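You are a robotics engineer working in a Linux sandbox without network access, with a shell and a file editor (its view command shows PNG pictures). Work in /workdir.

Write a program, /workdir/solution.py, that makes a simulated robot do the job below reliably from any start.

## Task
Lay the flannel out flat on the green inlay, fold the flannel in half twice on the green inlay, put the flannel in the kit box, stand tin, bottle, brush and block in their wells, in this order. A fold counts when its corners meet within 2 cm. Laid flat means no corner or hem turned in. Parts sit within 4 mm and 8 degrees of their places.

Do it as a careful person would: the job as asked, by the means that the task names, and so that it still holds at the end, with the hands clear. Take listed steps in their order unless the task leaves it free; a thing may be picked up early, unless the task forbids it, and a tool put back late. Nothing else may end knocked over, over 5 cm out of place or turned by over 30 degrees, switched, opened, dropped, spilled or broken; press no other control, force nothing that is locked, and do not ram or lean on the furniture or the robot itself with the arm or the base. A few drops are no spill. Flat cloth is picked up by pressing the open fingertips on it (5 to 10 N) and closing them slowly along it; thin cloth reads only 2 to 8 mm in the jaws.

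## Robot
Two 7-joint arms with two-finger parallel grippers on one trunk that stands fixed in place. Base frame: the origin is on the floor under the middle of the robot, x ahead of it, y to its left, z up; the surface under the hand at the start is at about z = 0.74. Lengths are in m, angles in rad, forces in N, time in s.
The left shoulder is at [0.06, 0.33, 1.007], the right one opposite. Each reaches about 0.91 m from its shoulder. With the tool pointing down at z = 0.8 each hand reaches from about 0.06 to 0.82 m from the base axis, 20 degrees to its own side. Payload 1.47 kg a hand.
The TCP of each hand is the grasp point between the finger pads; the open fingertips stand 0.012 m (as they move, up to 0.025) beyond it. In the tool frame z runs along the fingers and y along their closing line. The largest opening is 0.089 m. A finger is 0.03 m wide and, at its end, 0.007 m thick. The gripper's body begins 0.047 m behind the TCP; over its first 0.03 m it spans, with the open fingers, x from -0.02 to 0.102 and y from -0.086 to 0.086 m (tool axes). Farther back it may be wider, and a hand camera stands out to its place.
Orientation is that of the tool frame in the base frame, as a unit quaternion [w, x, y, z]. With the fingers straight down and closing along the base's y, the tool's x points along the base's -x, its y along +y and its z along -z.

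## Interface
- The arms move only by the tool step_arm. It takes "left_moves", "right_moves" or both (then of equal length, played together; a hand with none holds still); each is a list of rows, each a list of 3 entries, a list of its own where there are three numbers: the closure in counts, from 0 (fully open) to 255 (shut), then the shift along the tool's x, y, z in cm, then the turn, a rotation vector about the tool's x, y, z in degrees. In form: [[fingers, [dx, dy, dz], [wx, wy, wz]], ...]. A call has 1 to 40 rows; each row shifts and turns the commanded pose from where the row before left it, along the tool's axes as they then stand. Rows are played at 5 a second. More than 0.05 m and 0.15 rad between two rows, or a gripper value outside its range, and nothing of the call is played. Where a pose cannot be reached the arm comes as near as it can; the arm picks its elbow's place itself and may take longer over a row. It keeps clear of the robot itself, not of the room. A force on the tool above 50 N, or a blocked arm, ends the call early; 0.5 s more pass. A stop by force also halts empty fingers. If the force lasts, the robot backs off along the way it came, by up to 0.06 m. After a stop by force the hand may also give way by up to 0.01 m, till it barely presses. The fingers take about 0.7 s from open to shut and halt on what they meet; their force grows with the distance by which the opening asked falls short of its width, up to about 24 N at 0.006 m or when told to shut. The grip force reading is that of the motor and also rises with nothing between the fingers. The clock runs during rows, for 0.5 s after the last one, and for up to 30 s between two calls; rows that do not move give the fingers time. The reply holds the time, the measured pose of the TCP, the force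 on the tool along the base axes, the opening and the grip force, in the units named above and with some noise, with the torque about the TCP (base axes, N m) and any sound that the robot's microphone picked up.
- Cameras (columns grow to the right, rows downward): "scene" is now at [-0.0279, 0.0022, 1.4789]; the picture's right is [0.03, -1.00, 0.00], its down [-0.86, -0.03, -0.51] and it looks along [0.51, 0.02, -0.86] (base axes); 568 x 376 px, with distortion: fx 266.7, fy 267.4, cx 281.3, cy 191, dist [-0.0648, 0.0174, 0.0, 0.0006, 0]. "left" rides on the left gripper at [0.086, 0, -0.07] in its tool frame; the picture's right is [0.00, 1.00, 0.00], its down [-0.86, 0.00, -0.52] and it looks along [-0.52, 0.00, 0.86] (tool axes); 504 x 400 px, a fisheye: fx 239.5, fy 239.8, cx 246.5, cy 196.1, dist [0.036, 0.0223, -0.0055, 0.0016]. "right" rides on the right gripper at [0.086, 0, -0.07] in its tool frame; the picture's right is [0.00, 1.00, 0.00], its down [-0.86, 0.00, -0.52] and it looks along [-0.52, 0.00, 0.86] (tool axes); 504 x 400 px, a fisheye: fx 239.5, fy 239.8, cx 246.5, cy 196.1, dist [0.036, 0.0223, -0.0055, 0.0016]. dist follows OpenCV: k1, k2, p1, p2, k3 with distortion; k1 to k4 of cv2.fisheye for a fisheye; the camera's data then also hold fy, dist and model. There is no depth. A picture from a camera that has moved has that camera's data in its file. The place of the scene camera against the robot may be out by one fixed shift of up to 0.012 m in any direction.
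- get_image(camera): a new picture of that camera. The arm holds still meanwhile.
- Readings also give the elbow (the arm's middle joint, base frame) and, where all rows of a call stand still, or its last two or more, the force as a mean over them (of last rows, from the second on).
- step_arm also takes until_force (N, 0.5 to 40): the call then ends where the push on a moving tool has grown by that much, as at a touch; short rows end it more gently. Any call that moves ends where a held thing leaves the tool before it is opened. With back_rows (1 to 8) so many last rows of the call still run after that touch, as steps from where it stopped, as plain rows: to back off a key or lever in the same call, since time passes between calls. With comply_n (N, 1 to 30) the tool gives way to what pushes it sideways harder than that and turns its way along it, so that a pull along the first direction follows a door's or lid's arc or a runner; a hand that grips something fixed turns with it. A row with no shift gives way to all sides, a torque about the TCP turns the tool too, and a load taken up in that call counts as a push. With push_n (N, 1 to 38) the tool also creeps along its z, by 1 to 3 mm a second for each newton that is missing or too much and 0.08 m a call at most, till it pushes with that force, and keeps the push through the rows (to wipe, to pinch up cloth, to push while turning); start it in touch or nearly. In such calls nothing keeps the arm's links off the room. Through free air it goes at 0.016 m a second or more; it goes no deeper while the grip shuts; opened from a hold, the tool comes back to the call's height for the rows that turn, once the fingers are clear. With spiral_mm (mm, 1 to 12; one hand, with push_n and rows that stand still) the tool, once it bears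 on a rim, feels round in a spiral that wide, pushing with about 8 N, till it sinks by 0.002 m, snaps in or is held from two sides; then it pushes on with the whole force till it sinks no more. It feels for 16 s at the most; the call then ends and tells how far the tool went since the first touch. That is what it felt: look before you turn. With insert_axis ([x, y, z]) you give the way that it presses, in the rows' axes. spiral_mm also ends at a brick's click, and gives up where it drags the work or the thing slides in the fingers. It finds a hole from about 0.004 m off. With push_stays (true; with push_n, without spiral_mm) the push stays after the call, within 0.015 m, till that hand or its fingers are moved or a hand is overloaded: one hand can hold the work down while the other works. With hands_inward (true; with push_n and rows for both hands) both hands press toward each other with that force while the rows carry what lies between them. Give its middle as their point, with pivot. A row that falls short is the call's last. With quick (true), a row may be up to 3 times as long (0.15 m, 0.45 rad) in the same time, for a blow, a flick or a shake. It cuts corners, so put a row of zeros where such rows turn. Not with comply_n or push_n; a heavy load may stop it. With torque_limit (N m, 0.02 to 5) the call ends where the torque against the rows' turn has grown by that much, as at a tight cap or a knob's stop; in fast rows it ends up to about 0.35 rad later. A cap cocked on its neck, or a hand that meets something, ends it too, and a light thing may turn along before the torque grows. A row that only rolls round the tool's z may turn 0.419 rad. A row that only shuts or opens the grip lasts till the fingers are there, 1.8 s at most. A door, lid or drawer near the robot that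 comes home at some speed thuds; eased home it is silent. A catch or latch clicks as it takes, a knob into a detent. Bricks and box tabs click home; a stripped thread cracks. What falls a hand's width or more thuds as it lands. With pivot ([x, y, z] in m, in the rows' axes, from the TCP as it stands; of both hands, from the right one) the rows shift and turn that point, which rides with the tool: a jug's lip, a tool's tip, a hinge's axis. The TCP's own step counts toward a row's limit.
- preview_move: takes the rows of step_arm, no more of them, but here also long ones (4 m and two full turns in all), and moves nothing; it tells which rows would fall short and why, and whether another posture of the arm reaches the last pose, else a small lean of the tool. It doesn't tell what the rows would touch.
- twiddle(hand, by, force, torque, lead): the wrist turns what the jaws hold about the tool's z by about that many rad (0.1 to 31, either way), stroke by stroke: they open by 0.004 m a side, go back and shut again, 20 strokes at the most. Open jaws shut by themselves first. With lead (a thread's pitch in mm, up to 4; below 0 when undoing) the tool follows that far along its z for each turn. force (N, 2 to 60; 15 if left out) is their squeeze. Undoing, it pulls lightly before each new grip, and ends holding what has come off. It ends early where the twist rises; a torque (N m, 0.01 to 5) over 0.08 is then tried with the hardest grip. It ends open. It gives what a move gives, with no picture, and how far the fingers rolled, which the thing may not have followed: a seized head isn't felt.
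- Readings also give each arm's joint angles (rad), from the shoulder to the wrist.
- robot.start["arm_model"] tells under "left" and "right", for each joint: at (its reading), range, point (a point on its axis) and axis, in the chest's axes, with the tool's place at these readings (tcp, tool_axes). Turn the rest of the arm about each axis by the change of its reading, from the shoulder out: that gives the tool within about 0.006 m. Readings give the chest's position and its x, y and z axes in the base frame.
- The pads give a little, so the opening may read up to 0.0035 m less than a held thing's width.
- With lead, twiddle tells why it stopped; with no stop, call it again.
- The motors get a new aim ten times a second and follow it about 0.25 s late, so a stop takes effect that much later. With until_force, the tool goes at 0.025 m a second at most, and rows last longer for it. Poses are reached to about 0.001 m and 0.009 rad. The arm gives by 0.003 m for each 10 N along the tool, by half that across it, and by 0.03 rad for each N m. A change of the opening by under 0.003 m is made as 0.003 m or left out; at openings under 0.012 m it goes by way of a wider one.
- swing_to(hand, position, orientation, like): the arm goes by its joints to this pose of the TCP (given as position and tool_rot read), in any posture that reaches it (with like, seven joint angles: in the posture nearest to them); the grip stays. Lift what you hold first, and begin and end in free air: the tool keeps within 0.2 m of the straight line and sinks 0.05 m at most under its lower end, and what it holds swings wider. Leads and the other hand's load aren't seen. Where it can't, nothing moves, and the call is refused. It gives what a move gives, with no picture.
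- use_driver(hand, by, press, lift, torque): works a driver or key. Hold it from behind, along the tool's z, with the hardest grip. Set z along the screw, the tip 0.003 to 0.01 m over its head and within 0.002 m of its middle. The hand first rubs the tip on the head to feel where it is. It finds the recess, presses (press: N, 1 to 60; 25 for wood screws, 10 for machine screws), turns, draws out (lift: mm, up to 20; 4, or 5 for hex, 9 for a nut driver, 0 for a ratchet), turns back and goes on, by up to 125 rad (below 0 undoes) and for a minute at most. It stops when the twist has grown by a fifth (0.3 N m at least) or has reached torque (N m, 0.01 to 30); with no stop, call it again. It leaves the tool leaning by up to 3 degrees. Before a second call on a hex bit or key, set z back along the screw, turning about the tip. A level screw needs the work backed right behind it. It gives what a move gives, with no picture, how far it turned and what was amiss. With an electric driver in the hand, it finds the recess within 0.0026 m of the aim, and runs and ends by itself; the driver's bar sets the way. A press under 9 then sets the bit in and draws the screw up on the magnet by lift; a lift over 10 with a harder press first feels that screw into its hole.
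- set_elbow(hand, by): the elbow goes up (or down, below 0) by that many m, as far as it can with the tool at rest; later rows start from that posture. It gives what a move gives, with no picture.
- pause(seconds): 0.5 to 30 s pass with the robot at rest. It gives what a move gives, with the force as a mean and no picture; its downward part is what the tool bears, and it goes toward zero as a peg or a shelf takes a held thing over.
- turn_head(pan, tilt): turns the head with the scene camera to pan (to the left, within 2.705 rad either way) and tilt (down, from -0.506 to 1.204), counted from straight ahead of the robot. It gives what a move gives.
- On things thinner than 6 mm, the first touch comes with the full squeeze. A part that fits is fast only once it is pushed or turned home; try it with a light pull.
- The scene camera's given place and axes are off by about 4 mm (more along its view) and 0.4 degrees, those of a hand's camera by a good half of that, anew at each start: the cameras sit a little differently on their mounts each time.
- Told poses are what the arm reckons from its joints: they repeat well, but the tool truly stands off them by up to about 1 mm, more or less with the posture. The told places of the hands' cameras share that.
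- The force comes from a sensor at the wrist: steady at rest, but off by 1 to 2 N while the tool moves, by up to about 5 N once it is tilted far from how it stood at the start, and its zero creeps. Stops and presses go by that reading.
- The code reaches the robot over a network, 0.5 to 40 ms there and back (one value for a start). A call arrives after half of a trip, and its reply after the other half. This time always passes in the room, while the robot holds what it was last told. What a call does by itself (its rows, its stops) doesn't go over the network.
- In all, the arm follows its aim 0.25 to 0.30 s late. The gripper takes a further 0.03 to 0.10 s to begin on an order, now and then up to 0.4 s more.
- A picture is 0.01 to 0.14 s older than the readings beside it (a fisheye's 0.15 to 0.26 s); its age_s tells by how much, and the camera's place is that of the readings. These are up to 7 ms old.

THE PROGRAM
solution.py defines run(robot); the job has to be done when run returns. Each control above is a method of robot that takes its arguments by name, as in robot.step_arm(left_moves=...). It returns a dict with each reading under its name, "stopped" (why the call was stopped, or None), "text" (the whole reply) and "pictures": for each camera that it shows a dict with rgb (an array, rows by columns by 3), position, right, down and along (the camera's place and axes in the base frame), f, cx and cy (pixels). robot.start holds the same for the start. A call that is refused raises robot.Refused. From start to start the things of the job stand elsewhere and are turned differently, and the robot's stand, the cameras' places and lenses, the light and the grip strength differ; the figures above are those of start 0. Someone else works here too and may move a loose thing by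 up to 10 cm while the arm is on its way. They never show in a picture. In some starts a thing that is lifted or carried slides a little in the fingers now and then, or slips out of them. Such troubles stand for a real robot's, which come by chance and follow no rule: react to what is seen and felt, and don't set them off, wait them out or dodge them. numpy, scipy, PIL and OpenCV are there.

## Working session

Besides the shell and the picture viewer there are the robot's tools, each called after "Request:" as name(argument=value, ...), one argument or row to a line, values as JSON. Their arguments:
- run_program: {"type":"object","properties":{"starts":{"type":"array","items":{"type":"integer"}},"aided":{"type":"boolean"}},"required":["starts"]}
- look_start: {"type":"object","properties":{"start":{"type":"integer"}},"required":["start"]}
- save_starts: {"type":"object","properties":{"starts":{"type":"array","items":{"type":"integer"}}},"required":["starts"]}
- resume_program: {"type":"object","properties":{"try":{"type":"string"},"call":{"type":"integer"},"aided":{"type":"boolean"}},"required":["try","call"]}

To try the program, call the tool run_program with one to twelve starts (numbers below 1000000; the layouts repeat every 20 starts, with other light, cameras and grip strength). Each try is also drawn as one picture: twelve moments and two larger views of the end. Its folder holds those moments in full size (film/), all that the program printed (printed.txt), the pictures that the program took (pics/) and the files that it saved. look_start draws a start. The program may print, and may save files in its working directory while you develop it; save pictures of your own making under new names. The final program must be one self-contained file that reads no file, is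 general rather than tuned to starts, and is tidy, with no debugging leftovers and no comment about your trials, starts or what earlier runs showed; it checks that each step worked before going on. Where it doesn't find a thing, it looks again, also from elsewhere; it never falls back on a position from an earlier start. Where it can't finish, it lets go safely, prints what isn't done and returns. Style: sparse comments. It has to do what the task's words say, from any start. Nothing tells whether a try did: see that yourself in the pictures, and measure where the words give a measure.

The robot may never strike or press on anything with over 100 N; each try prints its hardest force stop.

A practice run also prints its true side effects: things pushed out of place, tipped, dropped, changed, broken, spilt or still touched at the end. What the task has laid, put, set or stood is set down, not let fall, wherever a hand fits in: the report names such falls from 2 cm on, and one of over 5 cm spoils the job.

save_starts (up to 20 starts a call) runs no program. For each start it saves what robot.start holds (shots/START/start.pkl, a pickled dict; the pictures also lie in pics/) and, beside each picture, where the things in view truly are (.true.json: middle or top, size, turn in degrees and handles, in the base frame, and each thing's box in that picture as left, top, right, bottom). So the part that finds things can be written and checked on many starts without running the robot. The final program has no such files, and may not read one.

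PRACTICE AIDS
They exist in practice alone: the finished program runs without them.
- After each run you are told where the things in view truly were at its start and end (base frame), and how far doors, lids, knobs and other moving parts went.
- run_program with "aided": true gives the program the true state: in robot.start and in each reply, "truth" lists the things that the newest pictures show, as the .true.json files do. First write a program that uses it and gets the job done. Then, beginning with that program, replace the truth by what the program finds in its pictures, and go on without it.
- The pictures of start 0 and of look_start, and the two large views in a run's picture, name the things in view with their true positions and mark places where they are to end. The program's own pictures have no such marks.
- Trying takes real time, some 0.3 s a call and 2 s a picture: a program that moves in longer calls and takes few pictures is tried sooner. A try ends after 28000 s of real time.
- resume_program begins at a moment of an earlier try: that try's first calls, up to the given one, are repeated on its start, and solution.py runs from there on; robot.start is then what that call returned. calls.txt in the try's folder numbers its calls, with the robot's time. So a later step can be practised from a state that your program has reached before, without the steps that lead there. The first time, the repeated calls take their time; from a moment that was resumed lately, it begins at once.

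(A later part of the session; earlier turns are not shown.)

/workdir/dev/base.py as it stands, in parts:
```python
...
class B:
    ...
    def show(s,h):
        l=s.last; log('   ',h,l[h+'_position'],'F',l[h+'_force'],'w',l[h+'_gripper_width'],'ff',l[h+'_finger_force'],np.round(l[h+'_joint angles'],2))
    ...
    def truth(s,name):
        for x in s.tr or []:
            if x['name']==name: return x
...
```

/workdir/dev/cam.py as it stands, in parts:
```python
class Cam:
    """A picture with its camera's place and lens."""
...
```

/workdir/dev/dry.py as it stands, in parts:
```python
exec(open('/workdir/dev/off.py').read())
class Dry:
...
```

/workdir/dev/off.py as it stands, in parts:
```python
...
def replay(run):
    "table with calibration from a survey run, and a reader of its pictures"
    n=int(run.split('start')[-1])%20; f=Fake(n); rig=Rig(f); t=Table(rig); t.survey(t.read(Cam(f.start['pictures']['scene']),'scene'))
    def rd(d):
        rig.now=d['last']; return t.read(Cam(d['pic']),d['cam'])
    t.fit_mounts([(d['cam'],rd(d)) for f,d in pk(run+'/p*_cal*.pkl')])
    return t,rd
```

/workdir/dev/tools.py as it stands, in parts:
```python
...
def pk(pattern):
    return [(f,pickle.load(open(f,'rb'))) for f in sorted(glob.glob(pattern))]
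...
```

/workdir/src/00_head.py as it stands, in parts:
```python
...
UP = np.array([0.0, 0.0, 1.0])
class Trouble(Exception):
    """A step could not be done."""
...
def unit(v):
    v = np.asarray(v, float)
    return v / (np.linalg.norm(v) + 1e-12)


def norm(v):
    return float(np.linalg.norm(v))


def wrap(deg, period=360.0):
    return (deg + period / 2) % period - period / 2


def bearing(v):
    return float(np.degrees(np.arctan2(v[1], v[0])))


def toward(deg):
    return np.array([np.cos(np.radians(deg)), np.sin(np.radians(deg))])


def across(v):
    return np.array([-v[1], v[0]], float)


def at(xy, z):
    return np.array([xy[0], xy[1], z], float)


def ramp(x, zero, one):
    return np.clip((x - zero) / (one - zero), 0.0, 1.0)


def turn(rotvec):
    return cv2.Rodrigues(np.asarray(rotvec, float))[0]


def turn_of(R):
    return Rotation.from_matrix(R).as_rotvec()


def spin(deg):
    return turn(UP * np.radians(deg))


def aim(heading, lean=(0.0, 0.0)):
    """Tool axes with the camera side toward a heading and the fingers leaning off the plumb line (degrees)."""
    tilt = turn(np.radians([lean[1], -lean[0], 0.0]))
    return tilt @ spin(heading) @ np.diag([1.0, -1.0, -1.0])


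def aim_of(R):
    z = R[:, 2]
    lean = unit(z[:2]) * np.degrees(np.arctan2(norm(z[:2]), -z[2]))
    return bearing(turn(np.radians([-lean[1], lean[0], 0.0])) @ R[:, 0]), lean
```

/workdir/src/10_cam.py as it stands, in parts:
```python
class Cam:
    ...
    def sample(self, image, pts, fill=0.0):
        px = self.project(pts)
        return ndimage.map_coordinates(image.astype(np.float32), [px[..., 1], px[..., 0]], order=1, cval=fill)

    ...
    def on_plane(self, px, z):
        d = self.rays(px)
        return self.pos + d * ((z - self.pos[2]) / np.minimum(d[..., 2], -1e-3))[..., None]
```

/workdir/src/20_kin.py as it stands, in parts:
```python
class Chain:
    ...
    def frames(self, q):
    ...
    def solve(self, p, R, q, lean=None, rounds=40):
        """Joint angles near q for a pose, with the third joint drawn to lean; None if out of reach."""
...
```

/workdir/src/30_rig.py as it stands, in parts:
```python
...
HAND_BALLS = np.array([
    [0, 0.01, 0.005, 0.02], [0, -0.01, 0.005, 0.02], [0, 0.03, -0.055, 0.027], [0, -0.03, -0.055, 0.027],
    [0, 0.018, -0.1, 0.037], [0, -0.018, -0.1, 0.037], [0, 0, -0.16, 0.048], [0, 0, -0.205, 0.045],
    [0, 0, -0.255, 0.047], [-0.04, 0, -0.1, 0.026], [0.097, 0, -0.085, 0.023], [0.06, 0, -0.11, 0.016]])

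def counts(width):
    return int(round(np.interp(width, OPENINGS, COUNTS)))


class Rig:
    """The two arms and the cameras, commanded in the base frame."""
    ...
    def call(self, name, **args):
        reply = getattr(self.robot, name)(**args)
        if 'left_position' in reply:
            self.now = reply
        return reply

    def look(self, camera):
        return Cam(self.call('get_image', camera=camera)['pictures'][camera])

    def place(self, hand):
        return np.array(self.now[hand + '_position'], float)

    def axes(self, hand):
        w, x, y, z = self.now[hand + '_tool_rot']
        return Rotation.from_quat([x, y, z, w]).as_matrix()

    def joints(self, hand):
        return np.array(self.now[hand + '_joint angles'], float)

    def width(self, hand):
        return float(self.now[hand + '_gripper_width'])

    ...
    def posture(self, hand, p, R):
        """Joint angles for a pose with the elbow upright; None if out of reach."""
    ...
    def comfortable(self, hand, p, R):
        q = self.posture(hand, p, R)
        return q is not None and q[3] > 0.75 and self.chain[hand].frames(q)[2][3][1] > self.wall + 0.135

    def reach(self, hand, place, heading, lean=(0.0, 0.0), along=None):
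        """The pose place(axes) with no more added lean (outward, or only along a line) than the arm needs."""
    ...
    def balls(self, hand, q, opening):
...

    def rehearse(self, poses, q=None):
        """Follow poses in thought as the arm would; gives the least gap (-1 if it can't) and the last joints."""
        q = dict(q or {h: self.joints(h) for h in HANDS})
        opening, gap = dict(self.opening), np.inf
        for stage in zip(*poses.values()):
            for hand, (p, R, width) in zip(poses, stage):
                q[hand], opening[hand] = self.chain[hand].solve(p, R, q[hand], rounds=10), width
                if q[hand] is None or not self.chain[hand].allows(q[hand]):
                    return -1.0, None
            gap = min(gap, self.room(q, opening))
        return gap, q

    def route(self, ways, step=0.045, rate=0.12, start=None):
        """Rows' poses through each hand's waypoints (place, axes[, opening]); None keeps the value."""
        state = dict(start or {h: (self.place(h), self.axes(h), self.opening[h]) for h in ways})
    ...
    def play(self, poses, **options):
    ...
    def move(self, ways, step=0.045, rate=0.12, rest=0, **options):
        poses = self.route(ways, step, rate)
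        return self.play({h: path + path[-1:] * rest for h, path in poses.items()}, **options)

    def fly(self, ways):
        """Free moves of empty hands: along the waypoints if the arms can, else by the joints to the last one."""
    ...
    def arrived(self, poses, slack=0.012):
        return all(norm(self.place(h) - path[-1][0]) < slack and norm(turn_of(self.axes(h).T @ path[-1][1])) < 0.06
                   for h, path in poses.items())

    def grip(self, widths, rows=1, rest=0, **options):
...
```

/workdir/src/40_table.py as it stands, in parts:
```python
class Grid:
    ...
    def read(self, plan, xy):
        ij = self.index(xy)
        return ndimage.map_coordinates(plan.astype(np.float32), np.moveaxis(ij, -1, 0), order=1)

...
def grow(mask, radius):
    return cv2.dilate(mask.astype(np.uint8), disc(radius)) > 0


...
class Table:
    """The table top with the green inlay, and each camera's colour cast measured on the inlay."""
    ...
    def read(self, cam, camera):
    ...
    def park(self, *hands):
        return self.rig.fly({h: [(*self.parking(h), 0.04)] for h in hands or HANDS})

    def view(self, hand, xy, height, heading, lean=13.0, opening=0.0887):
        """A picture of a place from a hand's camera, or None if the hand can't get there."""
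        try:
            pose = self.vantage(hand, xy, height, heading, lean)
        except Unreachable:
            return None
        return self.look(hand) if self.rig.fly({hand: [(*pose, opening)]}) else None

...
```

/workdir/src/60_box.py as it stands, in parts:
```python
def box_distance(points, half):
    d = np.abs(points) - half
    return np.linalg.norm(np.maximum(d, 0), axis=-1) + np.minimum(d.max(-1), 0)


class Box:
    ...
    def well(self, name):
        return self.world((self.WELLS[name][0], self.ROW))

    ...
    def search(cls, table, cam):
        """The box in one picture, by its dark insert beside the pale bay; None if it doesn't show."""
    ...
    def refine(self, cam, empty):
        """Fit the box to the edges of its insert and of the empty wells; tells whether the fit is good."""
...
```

```bash
cd /workdir; cat > src/70_things.py <<'E'
def lathe(*rings):
    return np.array([at(radius * toward(a), z) for radius, z in rings for a in range(0, 360, 15)])


def colour(cam, name):
    """How much each pixel looks like a part's colour, from 0 to 1."""
    red, blue = cam.red, cam.blue
    if name == 'label':
        tests = ramp(blue - red, 0.1, 0.5), ramp(blue, 0.12, 0.3)
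    elif name == 'teal':
        tests = ramp(red, -0.1, -0.5), ramp(blue, 0.35, 0.2)
    elif name == 'white or teal':
        bright = np.maximum(ramp(cam.level, 0.42, 0.62), ramp(red, -0.1, -0.3))
        not_green = np.maximum(ramp(np.abs(red), 0.04, 0.13), ramp(cam.level, 0.95, 1.15))
        tests = ramp(blue, -0.2, -0.03), ramp(blue, 0.35, 0.2), ramp(red, 0.45, 0.3), bright, not_green
    elif name == 'handle':
        tests = ramp(red, 0.45, 0.54), ramp(blue, -0.31, -0.44), ramp(blue, -0.8, -0.65)
    elif name == 'bristle':
        tests = ramp(blue, -0.21, -0.14), ramp(blue, 0.02, -0.04), ramp(red, 0.08, 0.17), ramp(red, 0.43, 0.33)
    else:
        tests = ramp(red, 0.25, 0.5), ramp(blue, -0.16, 0.06)
    return np.minimum.reduce(tests) * ~cam.hidden


class Kind:
    """One of the four things: its size, the height of the fingertips on it, and its convex parts by colour."""

    def __init__(self, name, width, length, hold, key, parts):
        self.name, self.width, self.length, self.hold, self.key, self.parts = name, width, length, hold, key, parts
        self.square = name == 'block'


KINDS = [
    Kind('tin', 0.044, 0.034, 0.022, 'label', [('label', lathe((0.02, 0.0168), (0.02, 0.017)))]),
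    Kind('bottle', 0.022, 0.072, 0.036, 'teal', [
        ('white or teal', lathe((0.011, -0.036), (0.011, 0.017), (0.008, 0.023))),
        ('teal', lathe((0.008, 0.023), (0.008, 0.036)))]),
    Kind('brush', 0.034, 0.054, 0.024, 'handle', [
        ('handle', lathe((0.017, -0.027), (0.017, 0.009), (0.014, 0.013))),
        ('bristle', lathe((0.013, 0.013), (0.0135, 0.027)))]),
    Kind('block', 0.025, 0.06, 0.03, 'pink', [('pink', (np.argwhere(np.ones((2, 2, 2))) - 0.5) * (0.025, 0.025, 0.06))])]


class Peep:
    """A square-on cut of a picture around a place, measured in metres at that place."""

    def __init__(self, cam, kind, spot, cell):
        self.eye, self.range, self.soft = cam.pos, norm(spot - cam.pos), 1.5 * cell
        along = unit(spot - cam.pos)
        right = unit(np.cross(cam.rot[:, 1], along))
        self.rot = np.array([right, np.cross(along, right), along]).T
        steps = np.arange(-0.07, 0.07, cell)
        uv = np.stack(np.meshgrid(steps, steps), -1)
        points = spot + uv @ self.rot[:, :2].T
        shown = ~grow(cam.sample(cam.hidden, points, 1.0) > 0, 1)
        blur = 0.6 * cell / self.range * cam.f[0]
        self.maps = np.array([cam.sample(cv2.GaussianBlur(colour(cam, name), (0, 0), blur), points)[shown]
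                              for name, _ in kind.parts])
        self.uv = uv[shown]

    def keep(self, which):
        self.uv, self.maps = self.uv[which], self.maps[:, which]

    def outside(self, vertices):
        q = (vertices - self.eye) @ self.rot
        flat = q[:, :2] / q[:, 2:] * self.range
        hull = flat[cv2.convexHull(np.float32(flat * 1000), returnPoints=False)[:, 0]]
        normals = (np.roll(hull, -1, 0) - hull) @ [[0, -1], [1, 0]]
        normals /= np.linalg.norm(normals, axis=1, keepdims=True) + 1e-12
        return (self.uv @ normals.T - np.sum(hull * normals, 1)).max(1)

    def paint(self, thing, swell=0.0):
        parts = [vertices @ thing.axes.T + thing.mid for _, vertices in thing.kind.parts]
        cover = np.array([ramp(self.outside(part) - swell, self.soft, -self.soft) for part in parts])
        if len(parts) == 2:
            joint = thing.mid + thing.axis * thing.kind.parts[1][1][0, 2]
            front = int((self.eye - joint) @ thing.axis > 0)
            cover[1 - front] *= 1 - cover[front]
        return cover


class Thing:
    """A thing's pose: its middle, and its axes with z from its foot to its top."""

    def __init__(self, kind, mid, axes, match=1.0):
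        self.kind, self.mid, self.axes, self.match = kind, np.array(mid, float), axes, match
        self.axis = axes[:, 2]
        self.tilt = float(np.degrees(np.arccos(np.clip(self.axis[2], -1, 1))))
        self.drop = kind.length / 2 * abs(self.axis[2]) + kind.width / 2 * norm(self.axis[:2])

    def moved(self, shift, R=np.eye(3)):
        return Thing(self.kind, self.mid + shift, R @ self.axes, self.match)

    def carried(self, p, R):
        """Its pose in the world if this is its pose in a tool that stands at p, R."""
        return Thing(self.kind, p + R @ self.mid, R @ self.axes, self.match)

    def held_from(self, p, R):
        return self.carried(-R.T @ p, R.T)

    def distance(self, points):
        q, r, h = (points - self.mid) @ self.axes, self.kind.width / 2, self.kind.length / 2
        if self.kind.square:
            return box_distance(q, (r, r, h))
        return box_distance(np.stack([np.hypot(q[..., 0], q[..., 1]), q[..., 2]], -1), (r, h))

    def fitted(self, peeps, rounds, stiffness=0.02):
        """The nearby pose that best explains the colours in the pictures; stiffness is per mm and per degree."""
        scale = np.r_[[0.001] * 3, [np.radians(1)] * 3, 0.001]
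        stiffness = np.r_[np.broadcast_to(stiffness, 6), 2.0]

        def posed(v):
            return Thing(self.kind, self.mid + v[:3] * scale[:3], turn(v[3:6] * scale[3:6]) @ self.axes)

        def misfit(v):
            thing = posed(v)
            return np.concatenate([(p.paint(thing, v[6] * scale[6]) - p.maps).ravel() for p in peeps] + [v * stiffness])

        v, damping = np.zeros(7), 0.01
        error = misfit(v)
        for _ in range(rounds):
            J = np.array([(misfit(v + step) - error) / 0.1 for step in 0.1 * np.eye(7)])
            for _ in range(4):
                step = -np.linalg.solve(J @ J.T + damping * np.eye(7), J @ error)
                trial = min((misfit(v + k * step) for k in (1,)), key=norm)
                if norm(trial) < norm(error):
                    break
                damping *= 10
            else:
                break
            v, error, damping = v + step, trial, damping / 3
            if np.abs(step).max() < 0.05:
                break
        thing = posed(v)
        painted = [(p.paint(thing), p.maps) for p in peeps]
        thing.gain = sum(np.sum(c * (2 * m - c)) for c, m in painted)
        thing.match = min(np.sum(c * m) / (np.sum(c * c) + 1e-6) for c, m in painted)
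        return thing

    def sharpened(self, cams, stiffness=0.02):
        peeps = [Peep(cam, self.kind, self.mid, 0.0008) for cam in cams]
        for peep in peeps:
            parts = [np.abs(peep.outside(vertices @ self.axes.T + self.mid)) for _, vertices in self.kind.parts]
            peep.keep(np.min(parts, 0) < 0.005)
        return self.fitted(peeps, 12, stiffness)


def sight(table, cam, kind, near=None):
    """The line of sight to the biggest patch of a thing's telling colour on the table, or None."""
    labels, n = ndimage.label(colour(cam, kind.key) > 0.6)
    best = (0.00007, None)
    for k, window in enumerate(ndimage.find_objects(labels), 1):
        px = (np.argwhere(labels[window] == k) + [window[0].start, window[1].start])[:, ::-1]
        if len(px) < 6:
            continue
        spot = cam.on_plane(px.mean(0), table.z + 0.03)
        area = len(px) * (norm(spot - cam.pos) / cam.f[0]) ** 2
        on_table = table.low[0] - 0.05 < spot[0] < table.high[0] + 0.2 and table.rig.wall < spot[1] < table.high[1] + 0.08
        if on_table and best[0] < area < 0.005 and (near is None or norm(spot[:2] - near[:2]) < 0.09):
            best = (area, unit(spot - cam.pos))
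    return best[1]


def locate(table, cams, kind, near=None):
    """A thing's pose from pictures taken at different places; None if fewer than two show it."""
    rays = [(cam, ray) for cam in cams for ray in [sight(table, cam, kind, near)] if ray is not None]
    if len(rays) < 2:
        return None
    A, b = 0.01 * np.outer(UP, UP), 0.01 * UP * (table.z + 0.03)
    for cam, ray in rays:
        square = np.eye(3) - np.outer(ray, ray)
        A, b = A + square, b + square @ cam.pos
    spot = np.linalg.solve(A, b)
    cams = [cam for cam, _ in rays]
    peeps = [Peep(cam, kind, spot, 0.003) for cam in cams]
    lying = [spin(a) @ turn([0, 1.3, 0]) for a in range(0, 180 if kind.square else 360, 45)]
    starts = [Thing(kind, spot - R[:, 2] * (0.017 if kind.name in ('tin', 'bottle') else 0), R)
              for R in [np.eye(3), spin(45)] + lying]
    fits = sorted((start.fitted(peeps, 5) for start in starts), key=lambda thing: -thing.gain)
    thing = max((fit.fitted(peeps, 12) for fit in fits[:3]), key=lambda thing: thing.gain).sharpened(cams)
    if (kind.square or kind.name == 'tin') and thing.axis[2] < 0:
        thing = thing.moved(thing.axis * (0 if kind.square else 0.034), turn(np.pi * thing.axes[:, 0]))
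    return thing


E
sed -i 's/trial = min((misfit(v + k \* step) for k in (1,)), key=norm)/trial = misfit(v + step)/' src/70_things.py
cat > /tmp/t.py <<'E'
exec(open('/workdir/dev/off.py').read())
import time,sys
np.set_printoptions(precision=1,suppress=True,linewidth=200)
FULL={'tin':'polish tin','bottle':'cleaner bottle','brush':'round brush','block':'buffing block'}
for n in range(10):
    t,rd=replay('/workdir/runs/020_start%d'%n); tr=truth(n)
    cams=[rd(d) for f,d in pk('/workdir/runs/020_start%d/p*_items.pkl'%n)]
    for kind in KINDS:
        x=tr[FULL[kind.name]]; t0=time.time(); th=locate(t,[cams[i] for i in (0,1,3)],kind)
        if th is None: print(n,kind.name,None); continue
        print(n,kind.name,(th.mid-x['centre'])*1e3,'tilt %.1f/%d'%(th.tilt,x['tilt']),'yaw %.1f'%wrap(bearing(th.axes[:,0])-x['yaw'],90) if kind.square else '','match %.2f'%th.match,'%.1fs'%(time.time()-t0))
E
python3 /tmp/t.py
```

```text
0 tin [-0.2  1.5 -0.3] tilt 3.0/0  match 0.67 0.7s
0 bottle None
0 brush [1.6 1.3 0.6] tilt 2.3/0  match 0.79 1.1s
0 block [0.2 1.  0.7] tilt 2.1/0 yaw 1.6 match 0.89 0.2s
1 tin [-0.8 -0.6  0.7] tilt 3.3/0  match 0.80 0.8s
1 bottle [-0.4 -0.7  2. ] tilt 1.8/0  match 0.82 0.9s
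1 brush [ 0.3 -0.3  3.6] tilt 0.1/0  match 0.81 1.1s
1 block [-0.   0.5 -1.4] tilt 1.4/0 yaw -0.1 match 0.92 0.2s
2 tin [-0.5  0.6 -1. ] tilt 1.4/0  match 0.85 0.6s
2 bottle [-1.2 -1.5 -1. ] tilt 97.9/90  match 0.97 0.8s
2 brush [0.4 0.6 0.5] tilt 0.7/0  match 0.74 1.2s
2 block [ 0.4  1.7 -3.7] tilt 59.3/55 yaw 8.4 match 0.87 0.4s
3 tin [-0.7  1.2  0.3] tilt 1.7/0  match 0.82 0.5s
3 bottle [-0.1  1.1 -0.5] tilt 1.1/0  match 0.87 0.8s
3 brush [ 1.   0.7 -0.1] tilt 0.3/0  match 0.68 1.3s
3 block [0.7 0.6 0.7] tilt 0.8/0 yaw 0.2 match 0.91 0.2s
4 tin [0.2 0.4 0.8] tilt 14.3/10  match 0.79 0.7s
4 bottle [0.1 1.3 0.6] tilt 1.3/0  match 0.69 1.2s
4 brush [ 0.4 -0.9 -1.3] tilt 89.9/90  match 0.72 1.0s
4 block [0.7 0.5 2.5] tilt 81.4/90 yaw -1.3 match 0.97 0.3s
5 tin [-2.4  0.4  1.8] tilt 3.3/0  match 0.85 0.6s
5 bottle [-2.3  1.8  4.2] tilt 62.9/60  match 0.97 1.2s
5 brush [-0.5 -0.3  2.2] tilt 1.3/0  match 0.74 1.1s
5 block [-0.9  1.2  4. ] tilt 88.4/90 yaw -39.9 match 0.84 0.3s
6 tin [ 0.5 -1.1  1.2] tilt 0.9/0  match 0.85 0.6s
6 bottle [ 0.8 -0.2  1.7] tilt 1.6/0  match 0.85 0.7s
6 brush [ 0.9 -0.9  1.2] tilt 2.0/0  match 0.75 0.8s
6 block [0.2 0.  1.7] tilt 0.7/0 yaw 0.1 match 0.93 0.3s
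7 tin [0.  0.5 1.1] tilt 2.2/0  match 0.75 0.5s
7 bottle [0.6 0.7 3.4] tilt 95.9/90  match 0.87 0.9s
7 brush [-63.1 -38.3 193.5] tilt 109.5/0  match 0.00 0.9s
7 block [0.1 0.1 2. ] tilt 86.4/90 yaw -27.6 match 0.73 0.5s
8 tin [-0.6  1.4  0.1] tilt 2.6/0  match 0.76 0.6s
8 bottle [-1.4  1.   3.2] tilt 97.2/90  match 0.87 1.5s
8 brush [-54.4  11.7 170.2] tilt 32.5/0  match 0.01 0.8s
8 block [-0.6  0.7 -0.9] tilt 1.2/0 yaw 1.8 match 0.93 0.3s
9 tin [0.8 1.1 2.4] tilt 16.3/15  match 0.78 0.4s
9 bottle [1.2 0.6 2.9] tilt 101.4/90  match 1.01 0.8s
9 brush [1.3 0.5 2.3] tilt 1.4/0  match 0.76 1.1s
9 block [0.8 0.4 1.9] tilt 3.2/0 yaw 1.1 match 0.93 0.4s
```

```bash
cd /workdir; python3 - <<'E'
s=open('src/30_rig.py').read()
s=s.replace('''    def rehearse(self, poses, q=None):
        """Follow poses in thought as the arm would; gives the least gap (-1 if it can't) and the last joints."""''','''    def rehearse(self, poses, q=None, clearance=None):
        """Follow poses in thought as the arm would; gives the least gap (-1 if it can't) and the last joints."""''')
s=s.replace('''                    return -1.0, None
            gap = min(gap, self.room(q, opening))''','''                    return -1.0, None
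                if clearance:
                    gap = min(gap, clearance(hand, q[hand], width))
            gap = min(gap, self.room(q, opening))
            if gap < -0.01:
                return gap, None''')
s=s.replace('''def counts(width):''','''def fingertip(opening):
    """How far the fingertips stand beyond the TCP."""
    return float(np.interp(opening, [0.03, 0.045, 0.06, 0.075, 0.0887], [0.025, 0.0235, 0.021, 0.0172, 0.012]))


def finger_balls(opening):
    """Small balls that wrap the two fingers, as in HAND_BALLS."""
    heights = np.linspace(fingertip(opening) - 0.0035, -0.03, 7)
    radii = 0.0035 + 0.14 * (heights[0] - heights)
    return np.array([(x * (0.015 - r), y * (opening / 2 + r), z, r)
                     for z, r in zip(heights, radii) for x in (-1, 0, 1) for y in (-1, 1)])


def counts(width):''')
open('src/30_rig.py','w').write(s)

s=open('src/70_things.py').read()
s=s.replace('''        self.square = name == 'block'
''','''        self.square = name == 'block'
        radius = width / 2 * (1.4 if self.square else 1.0)
        self.skin = lathe(*[(radius, z * length) for z in (-0.5, -0.17, 0.17, 0.5)])[::2]

    def sunk(self, depth):
        """The part of it that shows above a well."""
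        parts = [(name, np.maximum(vertices, (-1, -1, depth - self.length / 2))) for name, vertices in self.parts]
        return Kind(self.name, self.width, self.length, self.hold, self.key, parts)
''')
open('src/70_things.py','w').write(s)
E
cat > src/72_scene.py <<'E'
class Scene:
    """What is known of the box and the four things, kept up by the right hand's camera."""

    LOOKOUTS = [(-0.02, -0.36, 0.42, 0), (0.12, -0.2, 0.32, 30), (0.1, -0.46, 0.32, 0), (-0.12, -0.2, 0.34, 60),
                (0.02, 0.0, 0.34, 30), (-0.1, -0.45, 0.34, 90), (0.05, 0.12, 0.3, 60), (0.2, -0.34, 0.26, 0)]

    def __init__(self, table):
        self.table, self.rig = table, table.rig
        self.box = None
        self.things = {}
        self.stowed = []

    def survey(self, wanted=()):
        """Look over the table, from more and more places until the box and the wanted things show."""
        cams, box, things = [], None, {}
        for dx, dy, height, heading in self.LOOKOUTS:
            cam = self.table.view('right', self.table.mid + (dx, dy), height, heading)
            if cam is None:
                continue
            cams.append(cam)
            box = box or self.spot_box(cam)
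            if len(cams) < 3:
                continue
            for kind in KINDS:
                if kind.name not in things and kind.name not in self.stowed:
                    thing = locate(self.table, cams, kind)
                    if thing:
                        things[kind.name] = thing
            if box and all(name in things for name in wanted):
                break
        if box is None:
            raise Trouble('the kit box is not to be seen')
        self.box, self.things = box, things

    def spot_box(self, cam):
        box = Box.search(self.table, cam)
        return box if box and box.refine(cam, self.empty_wells()) else None

    def empty_wells(self):
        return [name for name in Box.WELLS if name not in self.stowed]

    def around(self, xy):
        """Close pictures of a place from three sides."""
        cams = []
        azimuth = self.rig.azimuth('right', xy)
        offsets = [-115, 0, 115]
        if wrap(aim_of(self.rig.axes('right'))[0] - azimuth) > 0:
            offsets.reverse()
        for offset in offsets:
            heading = azimuth + offset
            p = at(xy + 0.025 * toward(heading), self.table.z + 0.125)
            try:
                pose = self.rig.reach('right', lambda R: p, heading)
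            except Unreachable:
                continue
            if self.rig.fly({'right': [(*pose, 0.0887)]}):
                cams.append(self.table.look('right'))
        return cams

    def inspect(self, kind):
        """A thing's pose from close by."""
        for _ in range(4):
            known = self.things.get(kind.name)
            if known:
                thing = locate(self.table, self.around(known.mid[:2]), kind, known.mid)
                if thing:
                    self.things[kind.name] = thing
                    if norm(thing.mid - known.mid) < 0.03:
                        return thing
                    continue
            self.survey([kind.name])
        raise Trouble('the %s is not to be found' % kind.name)

    def study_box(self, *wells):
        """Fit the box from close pictures around some of its wells, and give the pictures."""
        for _ in range(3):
            spot = np.mean([self.box.well(name) for name in wells], 0)
            cams = self.around(spot)
            fits = [Box(self.box.mid, self.box.yaw, self.box.z) for _ in cams]
            fits = [box for box, cam in zip(fits, cams) if box.refine(cam, self.empty_wells())]
            if len(fits) >= 2 and np.ptp([box.well(wells[-1]) for box in fits], axis=0).max() < 0.005:
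                self.box = Box(np.mean([box.mid for box in fits], 0), np.mean([box.yaw for box in fits]), self.box.z)
                return cams
            self.survey()
        raise Trouble('the wells are not to be seen')

    def seat(self, kind, yaw=0.0):
        """A thing's pose when it stands in its well."""
        z = self.table.z + Box.FLOOR + kind.length / 2
        return Thing(kind, at(self.box.well(kind.name), z), spin(self.box.yaw + yaw))

    def is_seated(self, kind, cams):
        seat = self.seat(kind.sunk(Box.INSERT - Box.FLOOR))
        thing = seat.fitted([Peep(cam, seat.kind, seat.mid, 0.002) for cam in cams], 10, 0.1)
        off = thing.mid - seat.mid
        return thing.match > 0.45 and norm(off[:2]) < 0.004 and abs(off[2]) < 0.007 and thing.tilt < 9

    def distance(self, points, skip=None):
        """From points to the box and to the things that stand about."""
        things = [thing for name, thing in self.things.items() if name != skip]
        things += [self.seat(kind) for kind in KINDS if kind.name in self.stowed]
        return np.min([solid.distance(points) for solid in [self.box, *things]], 0)

    def clearance(self, hand, q, opening, skip=None, held=None):
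        """The least gap from an arm, and from what it holds, to the things on the table and to the table."""
        p, R = self.rig.chain[hand].frames(q)[:2]
        points, radii = (part[2:] for part in self.rig.balls(hand, q, opening))
        gap = np.min(points[2:, 2] - radii[2:]) - self.table.z
        fingers = finger_balls(opening)
        fine = np.vstack([fingers, [(0.102, y, -0.047, 0.002) for y in (-0.025, 0.025)]])
        if held:
            skin = held.kind.skin @ held.axes.T + held.mid
            fine = np.vstack([fine, np.c_[skin, np.zeros(len(skin))]])
            gap = min(gap, np.min((p + skin @ R.T)[:, 2]) - self.table.z)
        points, radii = np.vstack([points[2:], p + fine[:, :3] @ R.T]), np.r_[radii[2:], fine[:, 3]]
        return min(gap, np.min(self.distance(points, skip) - radii))


E
sed -i 's/        points, radii = (part\[2:\] for part in self.rig.balls(hand, q, opening))/        points, radii = (part[2:] for part in self.rig.balls(hand, q, opening))/; s/gap = np.min(points\[2:, 2\] - radii\[2:\]) - self.table.z/gap = np.min(points[:, 2] - radii) - self.table.z/; s/points, radii = np.vstack(\[points\[2:\], p + fine\[:, :3\] @ R.T\]), np.r_\[radii\[2:\], fine\[:, 3\]\]/points, radii = np.vstack([points, p + fine[:, :3] @ R.T]), np.r_[radii, fine[:, 3]]/' src/72_scene.py
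python3 - <<'E'
s=open('/workdir/src/70_things.py').read()
s=s.replace('''    return thing


''','''    return thing


''')
s=s.replace('''        thing = thing.moved(thing.axis * (0 if kind.square else 0.034), turn(np.pi * thing.axes[:, 0]))
    return thing''','''        thing = thing.moved(thing.axis * (0 if kind.square else 0.034), turn(np.pi * thing.axes[:, 0]))
    return thing if thing.match > 0.45 and -0.008 < thing.mid[2] - thing.drop - table.z < 0.05 else None''')
open('/workdir/src/70_things.py','w').write(s)
E
cat > src/75_stow.py <<'E'
class Stower:
    """Stands the four things in their wells with the right hand."""

    def __init__(self, scene):
        self.scene, self.table, self.rig = scene, scene.table, scene.rig

    def grasp_pose(self, thing, side, pitch):
        """Tool pose that closes across a thing, toward a side of it, pitched off its axis toward the camera."""
        kind, axis = thing.kind, thing.axis
        y = thing.axes @ at(toward(side), 0)
        x = np.cross(axis, y)
        s, c = np.sin(np.radians(pitch)), np.cos(np.radians(pitch))
        R = np.array([x * c + axis * s, y, x * s - axis * c]).T
        tip = thing.mid + axis * (kind.hold - kind.length / 2)
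        if abs(pitch) > 25:
            beyond = x * np.sign(pitch)
            depth = np.clip(tip[2] - self.table.z - 0.003, 0.006, 0.012)
            tip = tip + beyond * (depth - 0.015 * c)
        return tip - fingertip(kind.width) * R[:, 2], R

    def room(self, kind, p, R, opening, way):
        """The least gap of the hand at a pose and on its way in or out; None if the arm can't take it."""
        gaps = []
        for back in (0.0, 0.025, 0.06):
            if not self.rig.comfortable('right', p + back * way, R):
                return None
            q = self.rig.posture('right', p + back * way, R)
            gaps.append(self.scene.clearance('right', q, opening, skip=kind.name))
        return min(gaps)

    def grasps(self, thing, pitches):
        """Grasps that the arm can take clear of all else, the best first."""
        found = []
        level = bearing((np.cross(UP, thing.axis) @ thing.axes)[:2]) if thing.tilt > 1 and not thing.kind.square else 0
        for rank, pitch in enumerate(pitches):
            for side in level + np.arange(0, 360, 90 if thing.kind.square else 15):
                p, R = self.grasp_pose(thing, side, pitch)
                if R[2, 2] > -0.5 or abs(R[2, 1]) > (0.72 if thing.kind.square else 0.3):
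                    continue
                gap = self.room(thing.kind, p, R, thing.kind.width + 0.016, -R[:, 2])
                if gap is not None and gap > 0.001:
                    twist = abs(wrap(aim_of(R)[0] - self.rig.azimuth('right', p)))
                    found.append((0.003 * rank + 0.02 * abs(R[2, 1]) + twist * 2e-5 - min(gap, 0.012), p, R))
        return [(p, R) for _, p, R in sorted(found, key=lambda grasp: grasp[0])]

    def goal_pose(self, held, goal):
        R = goal.axes @ held.axes.T
        return goal.mid - R @ held.mid, R

    def way(self, held, start, goal, floor):
        """The lowest clear way of a held thing from a tool pose to over its goal, as waypoints; or None."""
        kind = held.kind
        (p0, R0), (p1, R1) = start, self.goal_pose(held, goal)
        gap = self.room(kind, p1, R1, kind.width + 0.008, UP)
        if gap is None or gap < -0.001:
            return None
        q = {'left': self.rig.joints('left'), 'right': self.rig.posture('right', p0, R0)}
        if q['right'] is None:
            return None
        low0, low1 = (thing.mid[2] - thing.drop for thing in (held.carried(p0, R0), goal))
        aside = at(across(unit((p1 - p0)[:2])), 0)
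        for height in (0.025, 0.043, 0.056, 0.075, 0.096, 0.13):
            if height < floor or self.table.z + height < low0 + 0.005:
                continue
            a, b = p0 + UP * (self.table.z + height - low0), p1 + UP * (self.table.z + height - low1)
            for swerve in (0.0, 0.06, -0.06, 0.12, -0.12):
                half = self.rig.route({'right': [(b, R1)]}, 1.0, 0.2, {'right': (a, R0, 0.0)})['right']
                points = [(a, R0), ((a + b) / 2 + swerve * aside, half[len(half) // 2][1]), (b, R1)]
                poses = self.rig.route({'right': points[1:]}, 0.015, 0.1, {'right': (a, R0, kind.width)})
                gap, end = self.rig.rehearse(poses, q, lambda *arm: self.scene.clearance(*arm, kind.name, held))
                if gap == -1.0 and swerve == 0.0:
                    return None
                if gap > 0.008:
                    return points
        return None

    def seats(self, held):
        """A held thing's poses in its well, those first at which the fingers close across the row."""
        kind = held.kind
        closing = bearing(held.axes[1, :2])
        yaws = np.arange(0, 360, 90) if kind.square else np.arange(0, 360, 30) - closing

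        def cost(yaw):
            p, R = self.goal_pose(held, self.scene.seat(kind, yaw))
            return abs(wrap(closing + yaw - 90, 180)) + 0.2 * abs(wrap(aim_of(R)[0] - self.rig.azimuth('right', p)))

        lift = max(0.0, Box.RIM + 0.002 - Box.FLOOR - kind.hold)
        return [self.scene.seat(kind, yaw).moved(UP * lift) for yaw in sorted(yaws, key=cost)]

    def free_places(self, thing, lying=False):
        """Poses on the free part of the inlay, the nearest first."""
        kind = thing.kind
        spots = [self.table.mid + (dx, dy) for dx in (-0.14, -0.06, 0.02, 0.1) for dy in (-0.14, -0.06, 0.02, 0.1, 0.18)]
        spots = [xy for xy in spots if self.scene.distance(at(xy, self.table.z + 0.02), kind.name) > 0.085]
        rest, z = (turn([0, np.pi / 2, 0]), kind.width / 2) if lying else (np.eye(3), kind.length / 2)
        return [Thing(kind, at(xy, self.table.z + z), spin(yaw) @ rest)
                for xy in sorted(spots, key=lambda xy: norm(xy - thing.mid[:2]))[:6] for yaw in range(0, 360, 30)]

    def plan_stand(self, thing):
        """A grasp and a free place for standing a thing up."""
        pitches = (0, 15, -15) if thing.tilt < 30 else (0, 35, -35, 50, 60, 70) if thing.tilt < 72 else (60, -38, 70, 52)
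        for p, R in self.grasps(thing, pitches)[:6]:
            held = thing.held_from(p, R)

            def effort(goal):
                q, S = self.goal_pose(held, goal)
                return norm(q - p) - 0.2 * S[:2, 2] @ toward(self.rig.azimuth('right', q)) + 0.03 * norm(turn_of(S @ R.T))

            for goal in sorted(self.free_places(thing), key=effort)[:30]:
                if self.way(held, (p, R), goal, 0.0):
                    return (p, R), goal
        return None

    def plan_lay(self, thing):
        """A grasp and a free place where a thing will lie so that it can be stood up."""
        places = self.free_places(thing, lying=True)
        for p, R in self.grasps(thing, (90, -90, 75, -75, 105, -105, 60, -60, 120, -120))[:4]:
            held = thing.held_from(p, R)
            for place in places:
                for roll in (1, -1):
                    y = np.cross(UP, place.axis) * roll
                    goal = Thing(thing.kind, place.mid, np.array([np.cross(y, place.axis), y, place.axis]).T @
                                 np.array([np.cross(R[:, 1], thing.axis), R[:, 1], thing.axis]) @ thing.axes)
                    if self.goal_pose(held, goal)[1][2, 2] < -0.8 and self.way(held, (p, R), goal, 0.0):
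                        if self.plan_stand(goal):
                            return (p, R), goal
        return None

    def plan_seat(self, thing):
        for p, R in self.grasps(thing, (0, 12, -12, 22, -22))[:8]:
            held = thing.held_from(p, R)
            for goal in self.seats(held):
                if self.way(held, (p, R), goal, Box.RIM):
                    return (p, R), goal
        return None

    def feel(self, p, R, force, near=0.01):
        """Go to a pose, the last of the way slowly and only as far as a touch; tells whether it touched."""
        offset = self.rig.place('right') - p
        poses = self.rig.route({'right': [(p + unit(offset) * min(near, norm(offset)), R)]}, 0.005)['right']
        start = {'right': poses[-1]}
        poses += self.rig.route({'right': [(p, R)]}, 0.0012, start=start)['right']
        return bool(self.rig.play({'right': poses}, until_force=force))

    def see_held(self, held):
        """The pose in the hand as the hand's camera shows it, fitted from the expected one."""
        cam = self.table.look('right')
        p, R = self.rig.place('right'), self.rig.axes('right')
        thing = held.carried(p, R)
        thing = thing.fitted([Peep(cam, held.kind, thing.mid, 0.002)], 8, 0.3).sharpened([cam], 0.3)
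        return thing.held_from(p, R), cam

    def pick(self, thing, p, R):
        """Take a thing; False if it isn't there any more or the grip fails."""
        kind, rig = thing.kind, self.rig
        over = p - 0.06 * R[:, 2]
        high = at(over, max(over[2], self.table.z + 0.125))
        if not rig.fly({'right': [(high, R, kind.width + 0.016)]}):
            return False
        cam = self.table.look('right')
        seen = thing.fitted([Peep(cam, kind, thing.mid, 0.002)], 6, 0.5)
        if seen.match < 0.4 or norm(seen.mid - thing.mid) > 0.005:
            return False
        rig.move({'right': [(over, R)]}, 0.02)
        self.feel(p, R, 5)
        if norm(rig.place('right') - p) < 0.006:
            rig.grip({'right': kind.width - 0.008}, rows=3, rest=2)
            if abs(rig.width('right') - kind.width + 0.001) < 0.004:
                return True
        self.let_go(kind)
        return False

    def let_go(self, kind):
        rig = self.rig
        rig.grip({'right': max(kind.width + 0.008, rig.width('right') + 0.005)}, rest=2)
        p, R = rig.place('right'), rig.axes('right')
        back = p - 0.045 * R[:, 2]
        rig.move({'right': [(back, None), (at(back, max(back[2], self.table.z + 0.125)), None)]}, 0.015)

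    def holds(self, kind):
        return abs(self.rig.width('right') - kind.width + 0.001) < 0.004

    def carry(self, held, goal, floor):
        rig = self.rig
        points = self.way(held, (rig.place('right'), rig.axes('right')), goal, floor)
        if points is None:
            return False
        rig.move({'right': points}, 0.02, 0.1)
        return self.holds(held.kind) and rig.arrived({'right': points})

    def set_down(self, held, goal):
        p, R = self.goal_pose(held, goal)
        self.feel(p - UP * 0.006, R, 3, near=0.014)
        self.scene.things[held.kind.name] = held.carried(self.rig.place('right'), self.rig.axes('right'))
        self.let_go(held.kind)

    def insert(self, held, goal):
        """Lower a held thing into its well, feeling for it if need be; tells whether it went in."""
        rig = self.rig
        p, R = self.goal_pose(held, goal)
        mouth = self.table.z + Box.INSERT - (goal.mid[2] - goal.drop)
        rig.move({'right': [(p + UP * (mouth + 0.008), R)]}, 0.01, 0.05, rest=1)
        self.feel(p - UP * 0.001, R, 3, near=0.03)
        if rig.place('right')[2] - p[2] > 0.005:
            rows = [[counts(rig.opening['right']), [0, 0, 0], [0, 0, 0]]] * 3
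            rig.call('step_arm', right_moves=rows, push_n=8, spiral_mm=4, insert_axis=(-UP @ R).tolist())
        return rig.place('right')[2] - p[2] < 0.005

    def stow(self, kind):
        scene = self.scene
        for _ in range(8):
            thing = scene.inspect(kind)
            plan = None
            if thing.tilt < 5:
                thing = thing.moved(0, turn(np.cross(thing.axis, UP)))
                plan = self.plan_seat(thing)
            to_well = plan is not None
            plan = plan or self.plan_stand(thing) or self.plan_lay(thing)
            if plan is None:
                raise Trouble('there is no way to take the %s' % kind.name)
            grasp, goal = plan
            if not self.pick(thing, *grasp):
                continue
            held = thing.held_from(self.rig.place('right'), self.rig.axes('right'))
            before, _ = self.see_held(held)
            if not self.carry(held, goal, Box.RIM if to_well else 0.0):
                self.let_go(kind)
                continue
            after, cam = self.see_held(held)
            if not to_well:
                self.set_down(held, goal)
                continue
            self.insert(held, goal)
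            self.let_go(kind)
            scene.things.pop(kind.name)
            scene.stowed.append(kind.name)
            if scene.is_seated(kind, scene.study_box(kind.name, *scene.empty_wells()[:1])):
                return
            scene.stowed.pop()
        raise Trouble('the %s is not in its well' % kind.name)


E
cat > /tmp/p.py <<'E'
exec(open('/workdir/dev/dry.py').read())
import time,sys
FULL={'tin':'polish tin','bottle':'cleaner bottle','brush':'round brush','block':'buffing block'}
def true_thing(kind,x,n):
    R=spin(x['yaw'])
    if x['tilt']>0:
        d={(0,'bottle'):-83,(2,'bottle'):-93,(7,'bottle'):-82,(8,'bottle'):2,(9,'bottle'):1,(11,'bottle'):3,(12,'bottle'):1,(18,'bottle'):-90,(19,'bottle'):0,(5,'bottle'):180,(10,'bottle'):180,(2,'block'):180,(4,'brush'):0,(17,'brush'):13}.get((n,kind.name),x['yaw']+90)
        R=spin(d)@turn([0,np.radians(x['tilt']),0])
    return Thing(kind,x['centre'],R)
for n in (map(int,sys.argv[1:]) if sys.argv[1:] else range(20)):
    r=Dry(n); rig=Rig(r); t=Table(rig); t.survey(t.read(Cam(r.start['pictures']['scene']),'scene')); t.park(); tr=truth(n); sc=Scene(t); st=Stower(sc)
    c=np.array(tr['kit box']['centre'][:2]); k=np.array(tr['kit box top']['top'][:2]); sc.box=Box(c,bearing(c-k)-90,t.z)
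    sc.things={k.name:true_thing(k,tr[FULL[k.name]],n) for k in KINDS}; out=[]
    for kind in KINDS:
        th=sc.things[kind.name]; steps=[]; t0=time.time()
        for i in range(4):
            for nm in ('seat','stand','lay'):
                if nm=='seat' and th.tilt>5: continue
                plan=getattr(st,'plan_'+nm)(th)
                if plan: break
            if not plan: steps.append('NONE'); break
            (p,R),goal=plan; held=th.held_from(p,R); w=st.way(held,(p,R),goal,Box.RIM if nm=='seat' else 0); x=held.carried(*w[-1])
            steps.append('%s(p%d h%d)'%(nm,np.degrees(np.arctan2(held.axis[0],-held.axis[2])),1000*(x.mid[2]-x.drop-t.z)))
            if nm=='seat': break
            th=sc.things[kind.name]=goal
        sc.things.pop(kind.name); sc.stowed.append(kind.name); out.append('%s %s %.0fs'%(kind.name,' '.join(steps),time.time()-t0))
    print(n,' | '.join(out),flush=True)
E
timeout 560 python3 /tmp/p.py
```

```text
0 tin seat(p0 h43) 1s | bottle stand(p59 h56) seat(p0 h56) 2s | brush seat(p0 h43) 1s | block seat(p0 h74) 1s
1 tin seat(p0 h43) 1s | bottle seat(p0 h43) 1s | brush seat(p0 h43) 1s | block seat(p0 h43) 0s
2 tin seat(p0 h43) 1s | bottle stand(p59 h74) seat(p0 h56) 5s | brush seat(p0 h43) 1s | block stand(p-35 h25) seat(p0 h74) 1s
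3 tin seat(p0 h43) 1s | bottle seat(p0 h43) 1s | brush seat(p0 h43) 1s | block seat(p0 h43) 0s
4 tin stand(p0 h43) seat(p0 h43) 1s | bottle seat(p0 h43) 1s | brush lay(p90 h25) stand(p59 h25) seat(p0 h43) 2s | block stand(p59 h25) seat(p0 h43) 0s
5 tin seat(p0 h43) 1s | bottle stand(p-35 h25) seat(p0 h56) 1s | brush seat(p0 h43) 1s | block stand(p70 h43) seat(p0 h74) 1s
6 tin seat(p0 h43) 1s | bottle seat(p0 h43) 1s | brush seat(p12 h43) 1s | block seat(p12 h43) 0s
7 tin seat(p0 h43) 1s | bottle stand(p70 h43) seat(p0 h43) 4s | brush seat(p0 h43) 1s | block stand(p59 h25) seat(p0 h43) 0s
8 tin seat(p0 h43) 1s | bottle lay(p90 h25) stand(p70 h25) seat(p0 h43) 2s | brush seat(p0 h43) 1s | block seat(p0 h43) 0s
9 tin stand(p0 h43) seat(p0 h43) 1s | bottle lay(p90 h74) stand(p70 h25) seat(p0 h43) 2s | brush seat(p0 h56) 1s | block seat(p0 h43) 0s
10 tin stand(p0 h43) seat(p0 h43) 1s | bottle stand(p35 h25) seat(p0 h56) 1s | brush seat(p0 h43) 1s | block stand(p60 h25) seat(p0 h74) 1s
11 tin seat(p0 h43) 1s | bottle lay(p90 h25) stand(p70 h43) seat(p0 h43) 2s | brush seat(p0 h43) 1s | block seat(p0 h43) 0s
12 tin seat(p0 h43) 1s | bottle lay(p90 h25) stand(p70 h43) seat(p0 h43) 2s | brush stand(p0 h25) seat(p0 h43) 1s | block stand(p59 h25) seat(p0 h43) 1s
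13 tin stand(p0 h43) stand(p0 h25) stand(p0 h25) stand(p0 h25) 4s | bottle stand(p0 h25) stand(p0 h25) stand(p0 h25) stand(p0 h25) 4s | brush stand(p0 h25) stand(p0 h25) stand(p0 h25) stand(p0 h25) 5s | block stand(p70 h25) seat(p12 h43) 1s
14 tin stand(p0 h43) seat(p0 h43) 1s | bottle seat(p0 h56) 1s | brush stand(p0 h25) seat(p0 h43) 1s | block seat(p0 h43) 0s
15 tin seat(p0 h43) 1s | bottle seat(p0 h43) 1s | brush seat(p0 h43) 1s | block seat(p0 h43) 0s
16 tin seat(p0 h43) 1s | bottle seat(p0 h43) 1s | brush seat(p0 h43) 1s | block lay(p105 h25) stand(p70 h25) seat(p0 h43) 2s
17 tin seat(p0 h43) 1s | bottle seat(p0 h43) 1s | brush lay(p90 h25) stand(p70 h25) seat(p0 h43) 2s | block seat(p0 h43) 0s
18 tin seat(p0 h43) 1s | bottle stand(p59 h95) seat(p0 h56) 21s | brush seat(p0 h43) 1s | block seat(p0 h43) 0s
19 tin seat(p0 h43) 1s | bottle lay(p90 h43) stand(p59 h25) seat(p0 h43) 3s | brush seat(p0 h43) 1s | block lay(p90 h25) stand(p59 h25) seat(p0 h74) 2s
```

```bash
cd /workdir; cat > /tmp/p2.py <<'E'
exec(open('/workdir/dev/dry.py').read())
np.set_printoptions(precision=2,suppress=True,linewidth=200)
for n in range(20):
    r=Dry(n); rig=Rig(r); t=Table(rig); t.survey(t.read(Cam(r.start['pictures']['scene']),'scene')); tr=truth(n)
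    c=np.array(tr['kit box']['centre'][:2]); k=np.array(tr['kit box top']['top'][:2]); b=Box(c,bearing(c-k)-90,t.z)
    out=[]
    for nm in ('tin','block'):
        p=at(b.well(nm),0.795); R=aim(b.yaw); q=rig.posture('right',p,aim(rig.azimuth('right',p)))
        out+=[p[:2],None if q is None else (np.round(q[[1,3,5]],2),round(rig.chain['right'].frames(q)[2][3][1]-rig.wall,3))]
    print(n,round(b.yaw),round(rig.wall-tr['green inlay']['top'][1],3),*out)
print(rig.chain['right'].lo,rig.chain['right'].hi)
E
python3 /tmp/p2.py
```

```text
0 -110 -0.696 [ 0.49 -0.25] (array([0.19, 2.37, 0.58]), np.float64(0.286)) [ 0.44 -0.38] (array([0.05, 2.56, 0.53]), np.float64(0.257))
1 -268 -0.69 [ 0.29 -0.24] (array([-0.42,  3.02,  0.54]), np.float64(0.185)) [ 0.29 -0.1 ] (array([-0.14,  2.78,  0.5 ]), np.float64(0.218))
2 -90 -0.694 [ 0.52 -0.25] (array([0.27, 2.25, 0.62]), np.float64(0.337)) [ 0.52 -0.39] (array([0.26, 2.26, 0.62]), np.float64(0.298))
3 -25 -0.694 [ 0.36 -0.19] (array([-0.1 ,  2.74,  0.51]), np.float64(0.224)) [ 0.49 -0.25] (array([0.19, 2.37, 0.58]), np.float64(0.234))
4 -183 -0.708 [ 0.42 -0.38] (array([-0.01,  2.63,  0.52]), np.float64(0.271)) [ 0.28 -0.37] (array([-0.54,  3.1 ,  0.58]), np.float64(0.298))
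5 -88 -0.694 [ 0.56 -0.3 ] (array([0.37, 2.1 , 0.67]), np.float64(0.323)) [ 0.57 -0.44] (array([0.41, 2.03, 0.7 ]), np.float64(0.278))
6 5 -0.676 [ 0.47 -0.09] (array([0.29, 2.23, 0.63]), np.float64(0.215)) [ 0.61 -0.07] (array([0.65, 1.64, 0.85]), np.float64(0.239))
7 -183 -0.682 [ 0.46 -0.28] (array([0.1 , 2.49, 0.55]), np.float64(0.212)) [ 0.32 -0.27] (array([-0.34,  2.96,  0.52]), np.float64(0.192))
8 -177 -0.692 [ 0.5  -0.27] (array([0.2 , 2.35, 0.59]), np.float64(0.177)) [ 0.36 -0.28] (array([-0.21,  2.85,  0.5 ]), np.float64(0.161))
9 -168 -0.684 [ 0.53 -0.24] (array([0.31, 2.19, 0.64]), np.float64(0.18)) [ 0.4  -0.27] (array([-0.07,  2.7 ,  0.51]), np.float64(0.16))
10 -88 -0.686 [ 0.52 -0.19] (array([0.3 , 2.2 , 0.64]), np.float64(0.246)) [ 0.52 -0.33] (array([0.26, 2.27, 0.61]), np.float64(0.206))
11 -192 -0.694 [ 0.44 -0.32] (array([0.04, 2.57, 0.53]), np.float64(0.216)) [ 0.3  -0.29] (array([-0.43,  3.03,  0.54]), np.float64(0.202))
12 -194 -0.69 [ 0.4  -0.27] (array([-0.05,  2.68,  0.51]), np.float64(0.217)) [ 0.27 -0.23] (array([-0.51,  3.08,  0.57]), np.float64(0.168))
13 -263 -0.688 [ 0.29 -0.22] (array([-0.37,  2.99,  0.53]), np.float64(0.133)) [ 0.27 -0.08] (array([-0.11,  2.74,  0.51]), np.float64(0.174))
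14 -196 -0.7 [ 0.47 -0.25] (array([0.14, 2.43, 0.57]), np.float64(0.187)) [ 0.34 -0.22] (array([-0.21,  2.85,  0.5 ]), np.float64(0.166))
15 -11 -0.696 [ 0.4  -0.21] (array([-0.03,  2.65,  0.52]), np.float64(0.281)) [ 0.53 -0.24] (array([0.31, 2.19, 0.64]), np.float64(0.293))
16 -17 -0.682 [ 0.44 -0.16] (array([0.14, 2.44, 0.56]), np.float64(0.239)) [ 0.58 -0.21] (array([0.44, 1.98, 0.72]), np.float64(0.242))
17 -182 -0.69 [ 0.47 -0.28] (array([0.14, 2.44, 0.56]), np.float64(0.222)) [ 0.33 -0.27] (array([-0.29,  2.92,  0.51]), np.float64(0.203))
18 -81 -0.698 [ 0.47 -0.13] (array([0.25, 2.28, 0.61]), np.float64(0.271)) [ 0.49 -0.27] (array([0.19, 2.36, 0.59]), np.float64(0.233))
19 -85 -0.686 [ 0.54 -0.09] (array([0.45, 1.97, 0.72]), np.float64(0.285)) [ 0.55 -0.23] (array([0.36, 2.12, 0.67]), np.float64(0.237))
[-3.05 -2.02 -3.05 -0.05 -3.05 -1.66 -3.05] [3.05 2.06 3.05 3.16 3.05 3.11 3.05]
```

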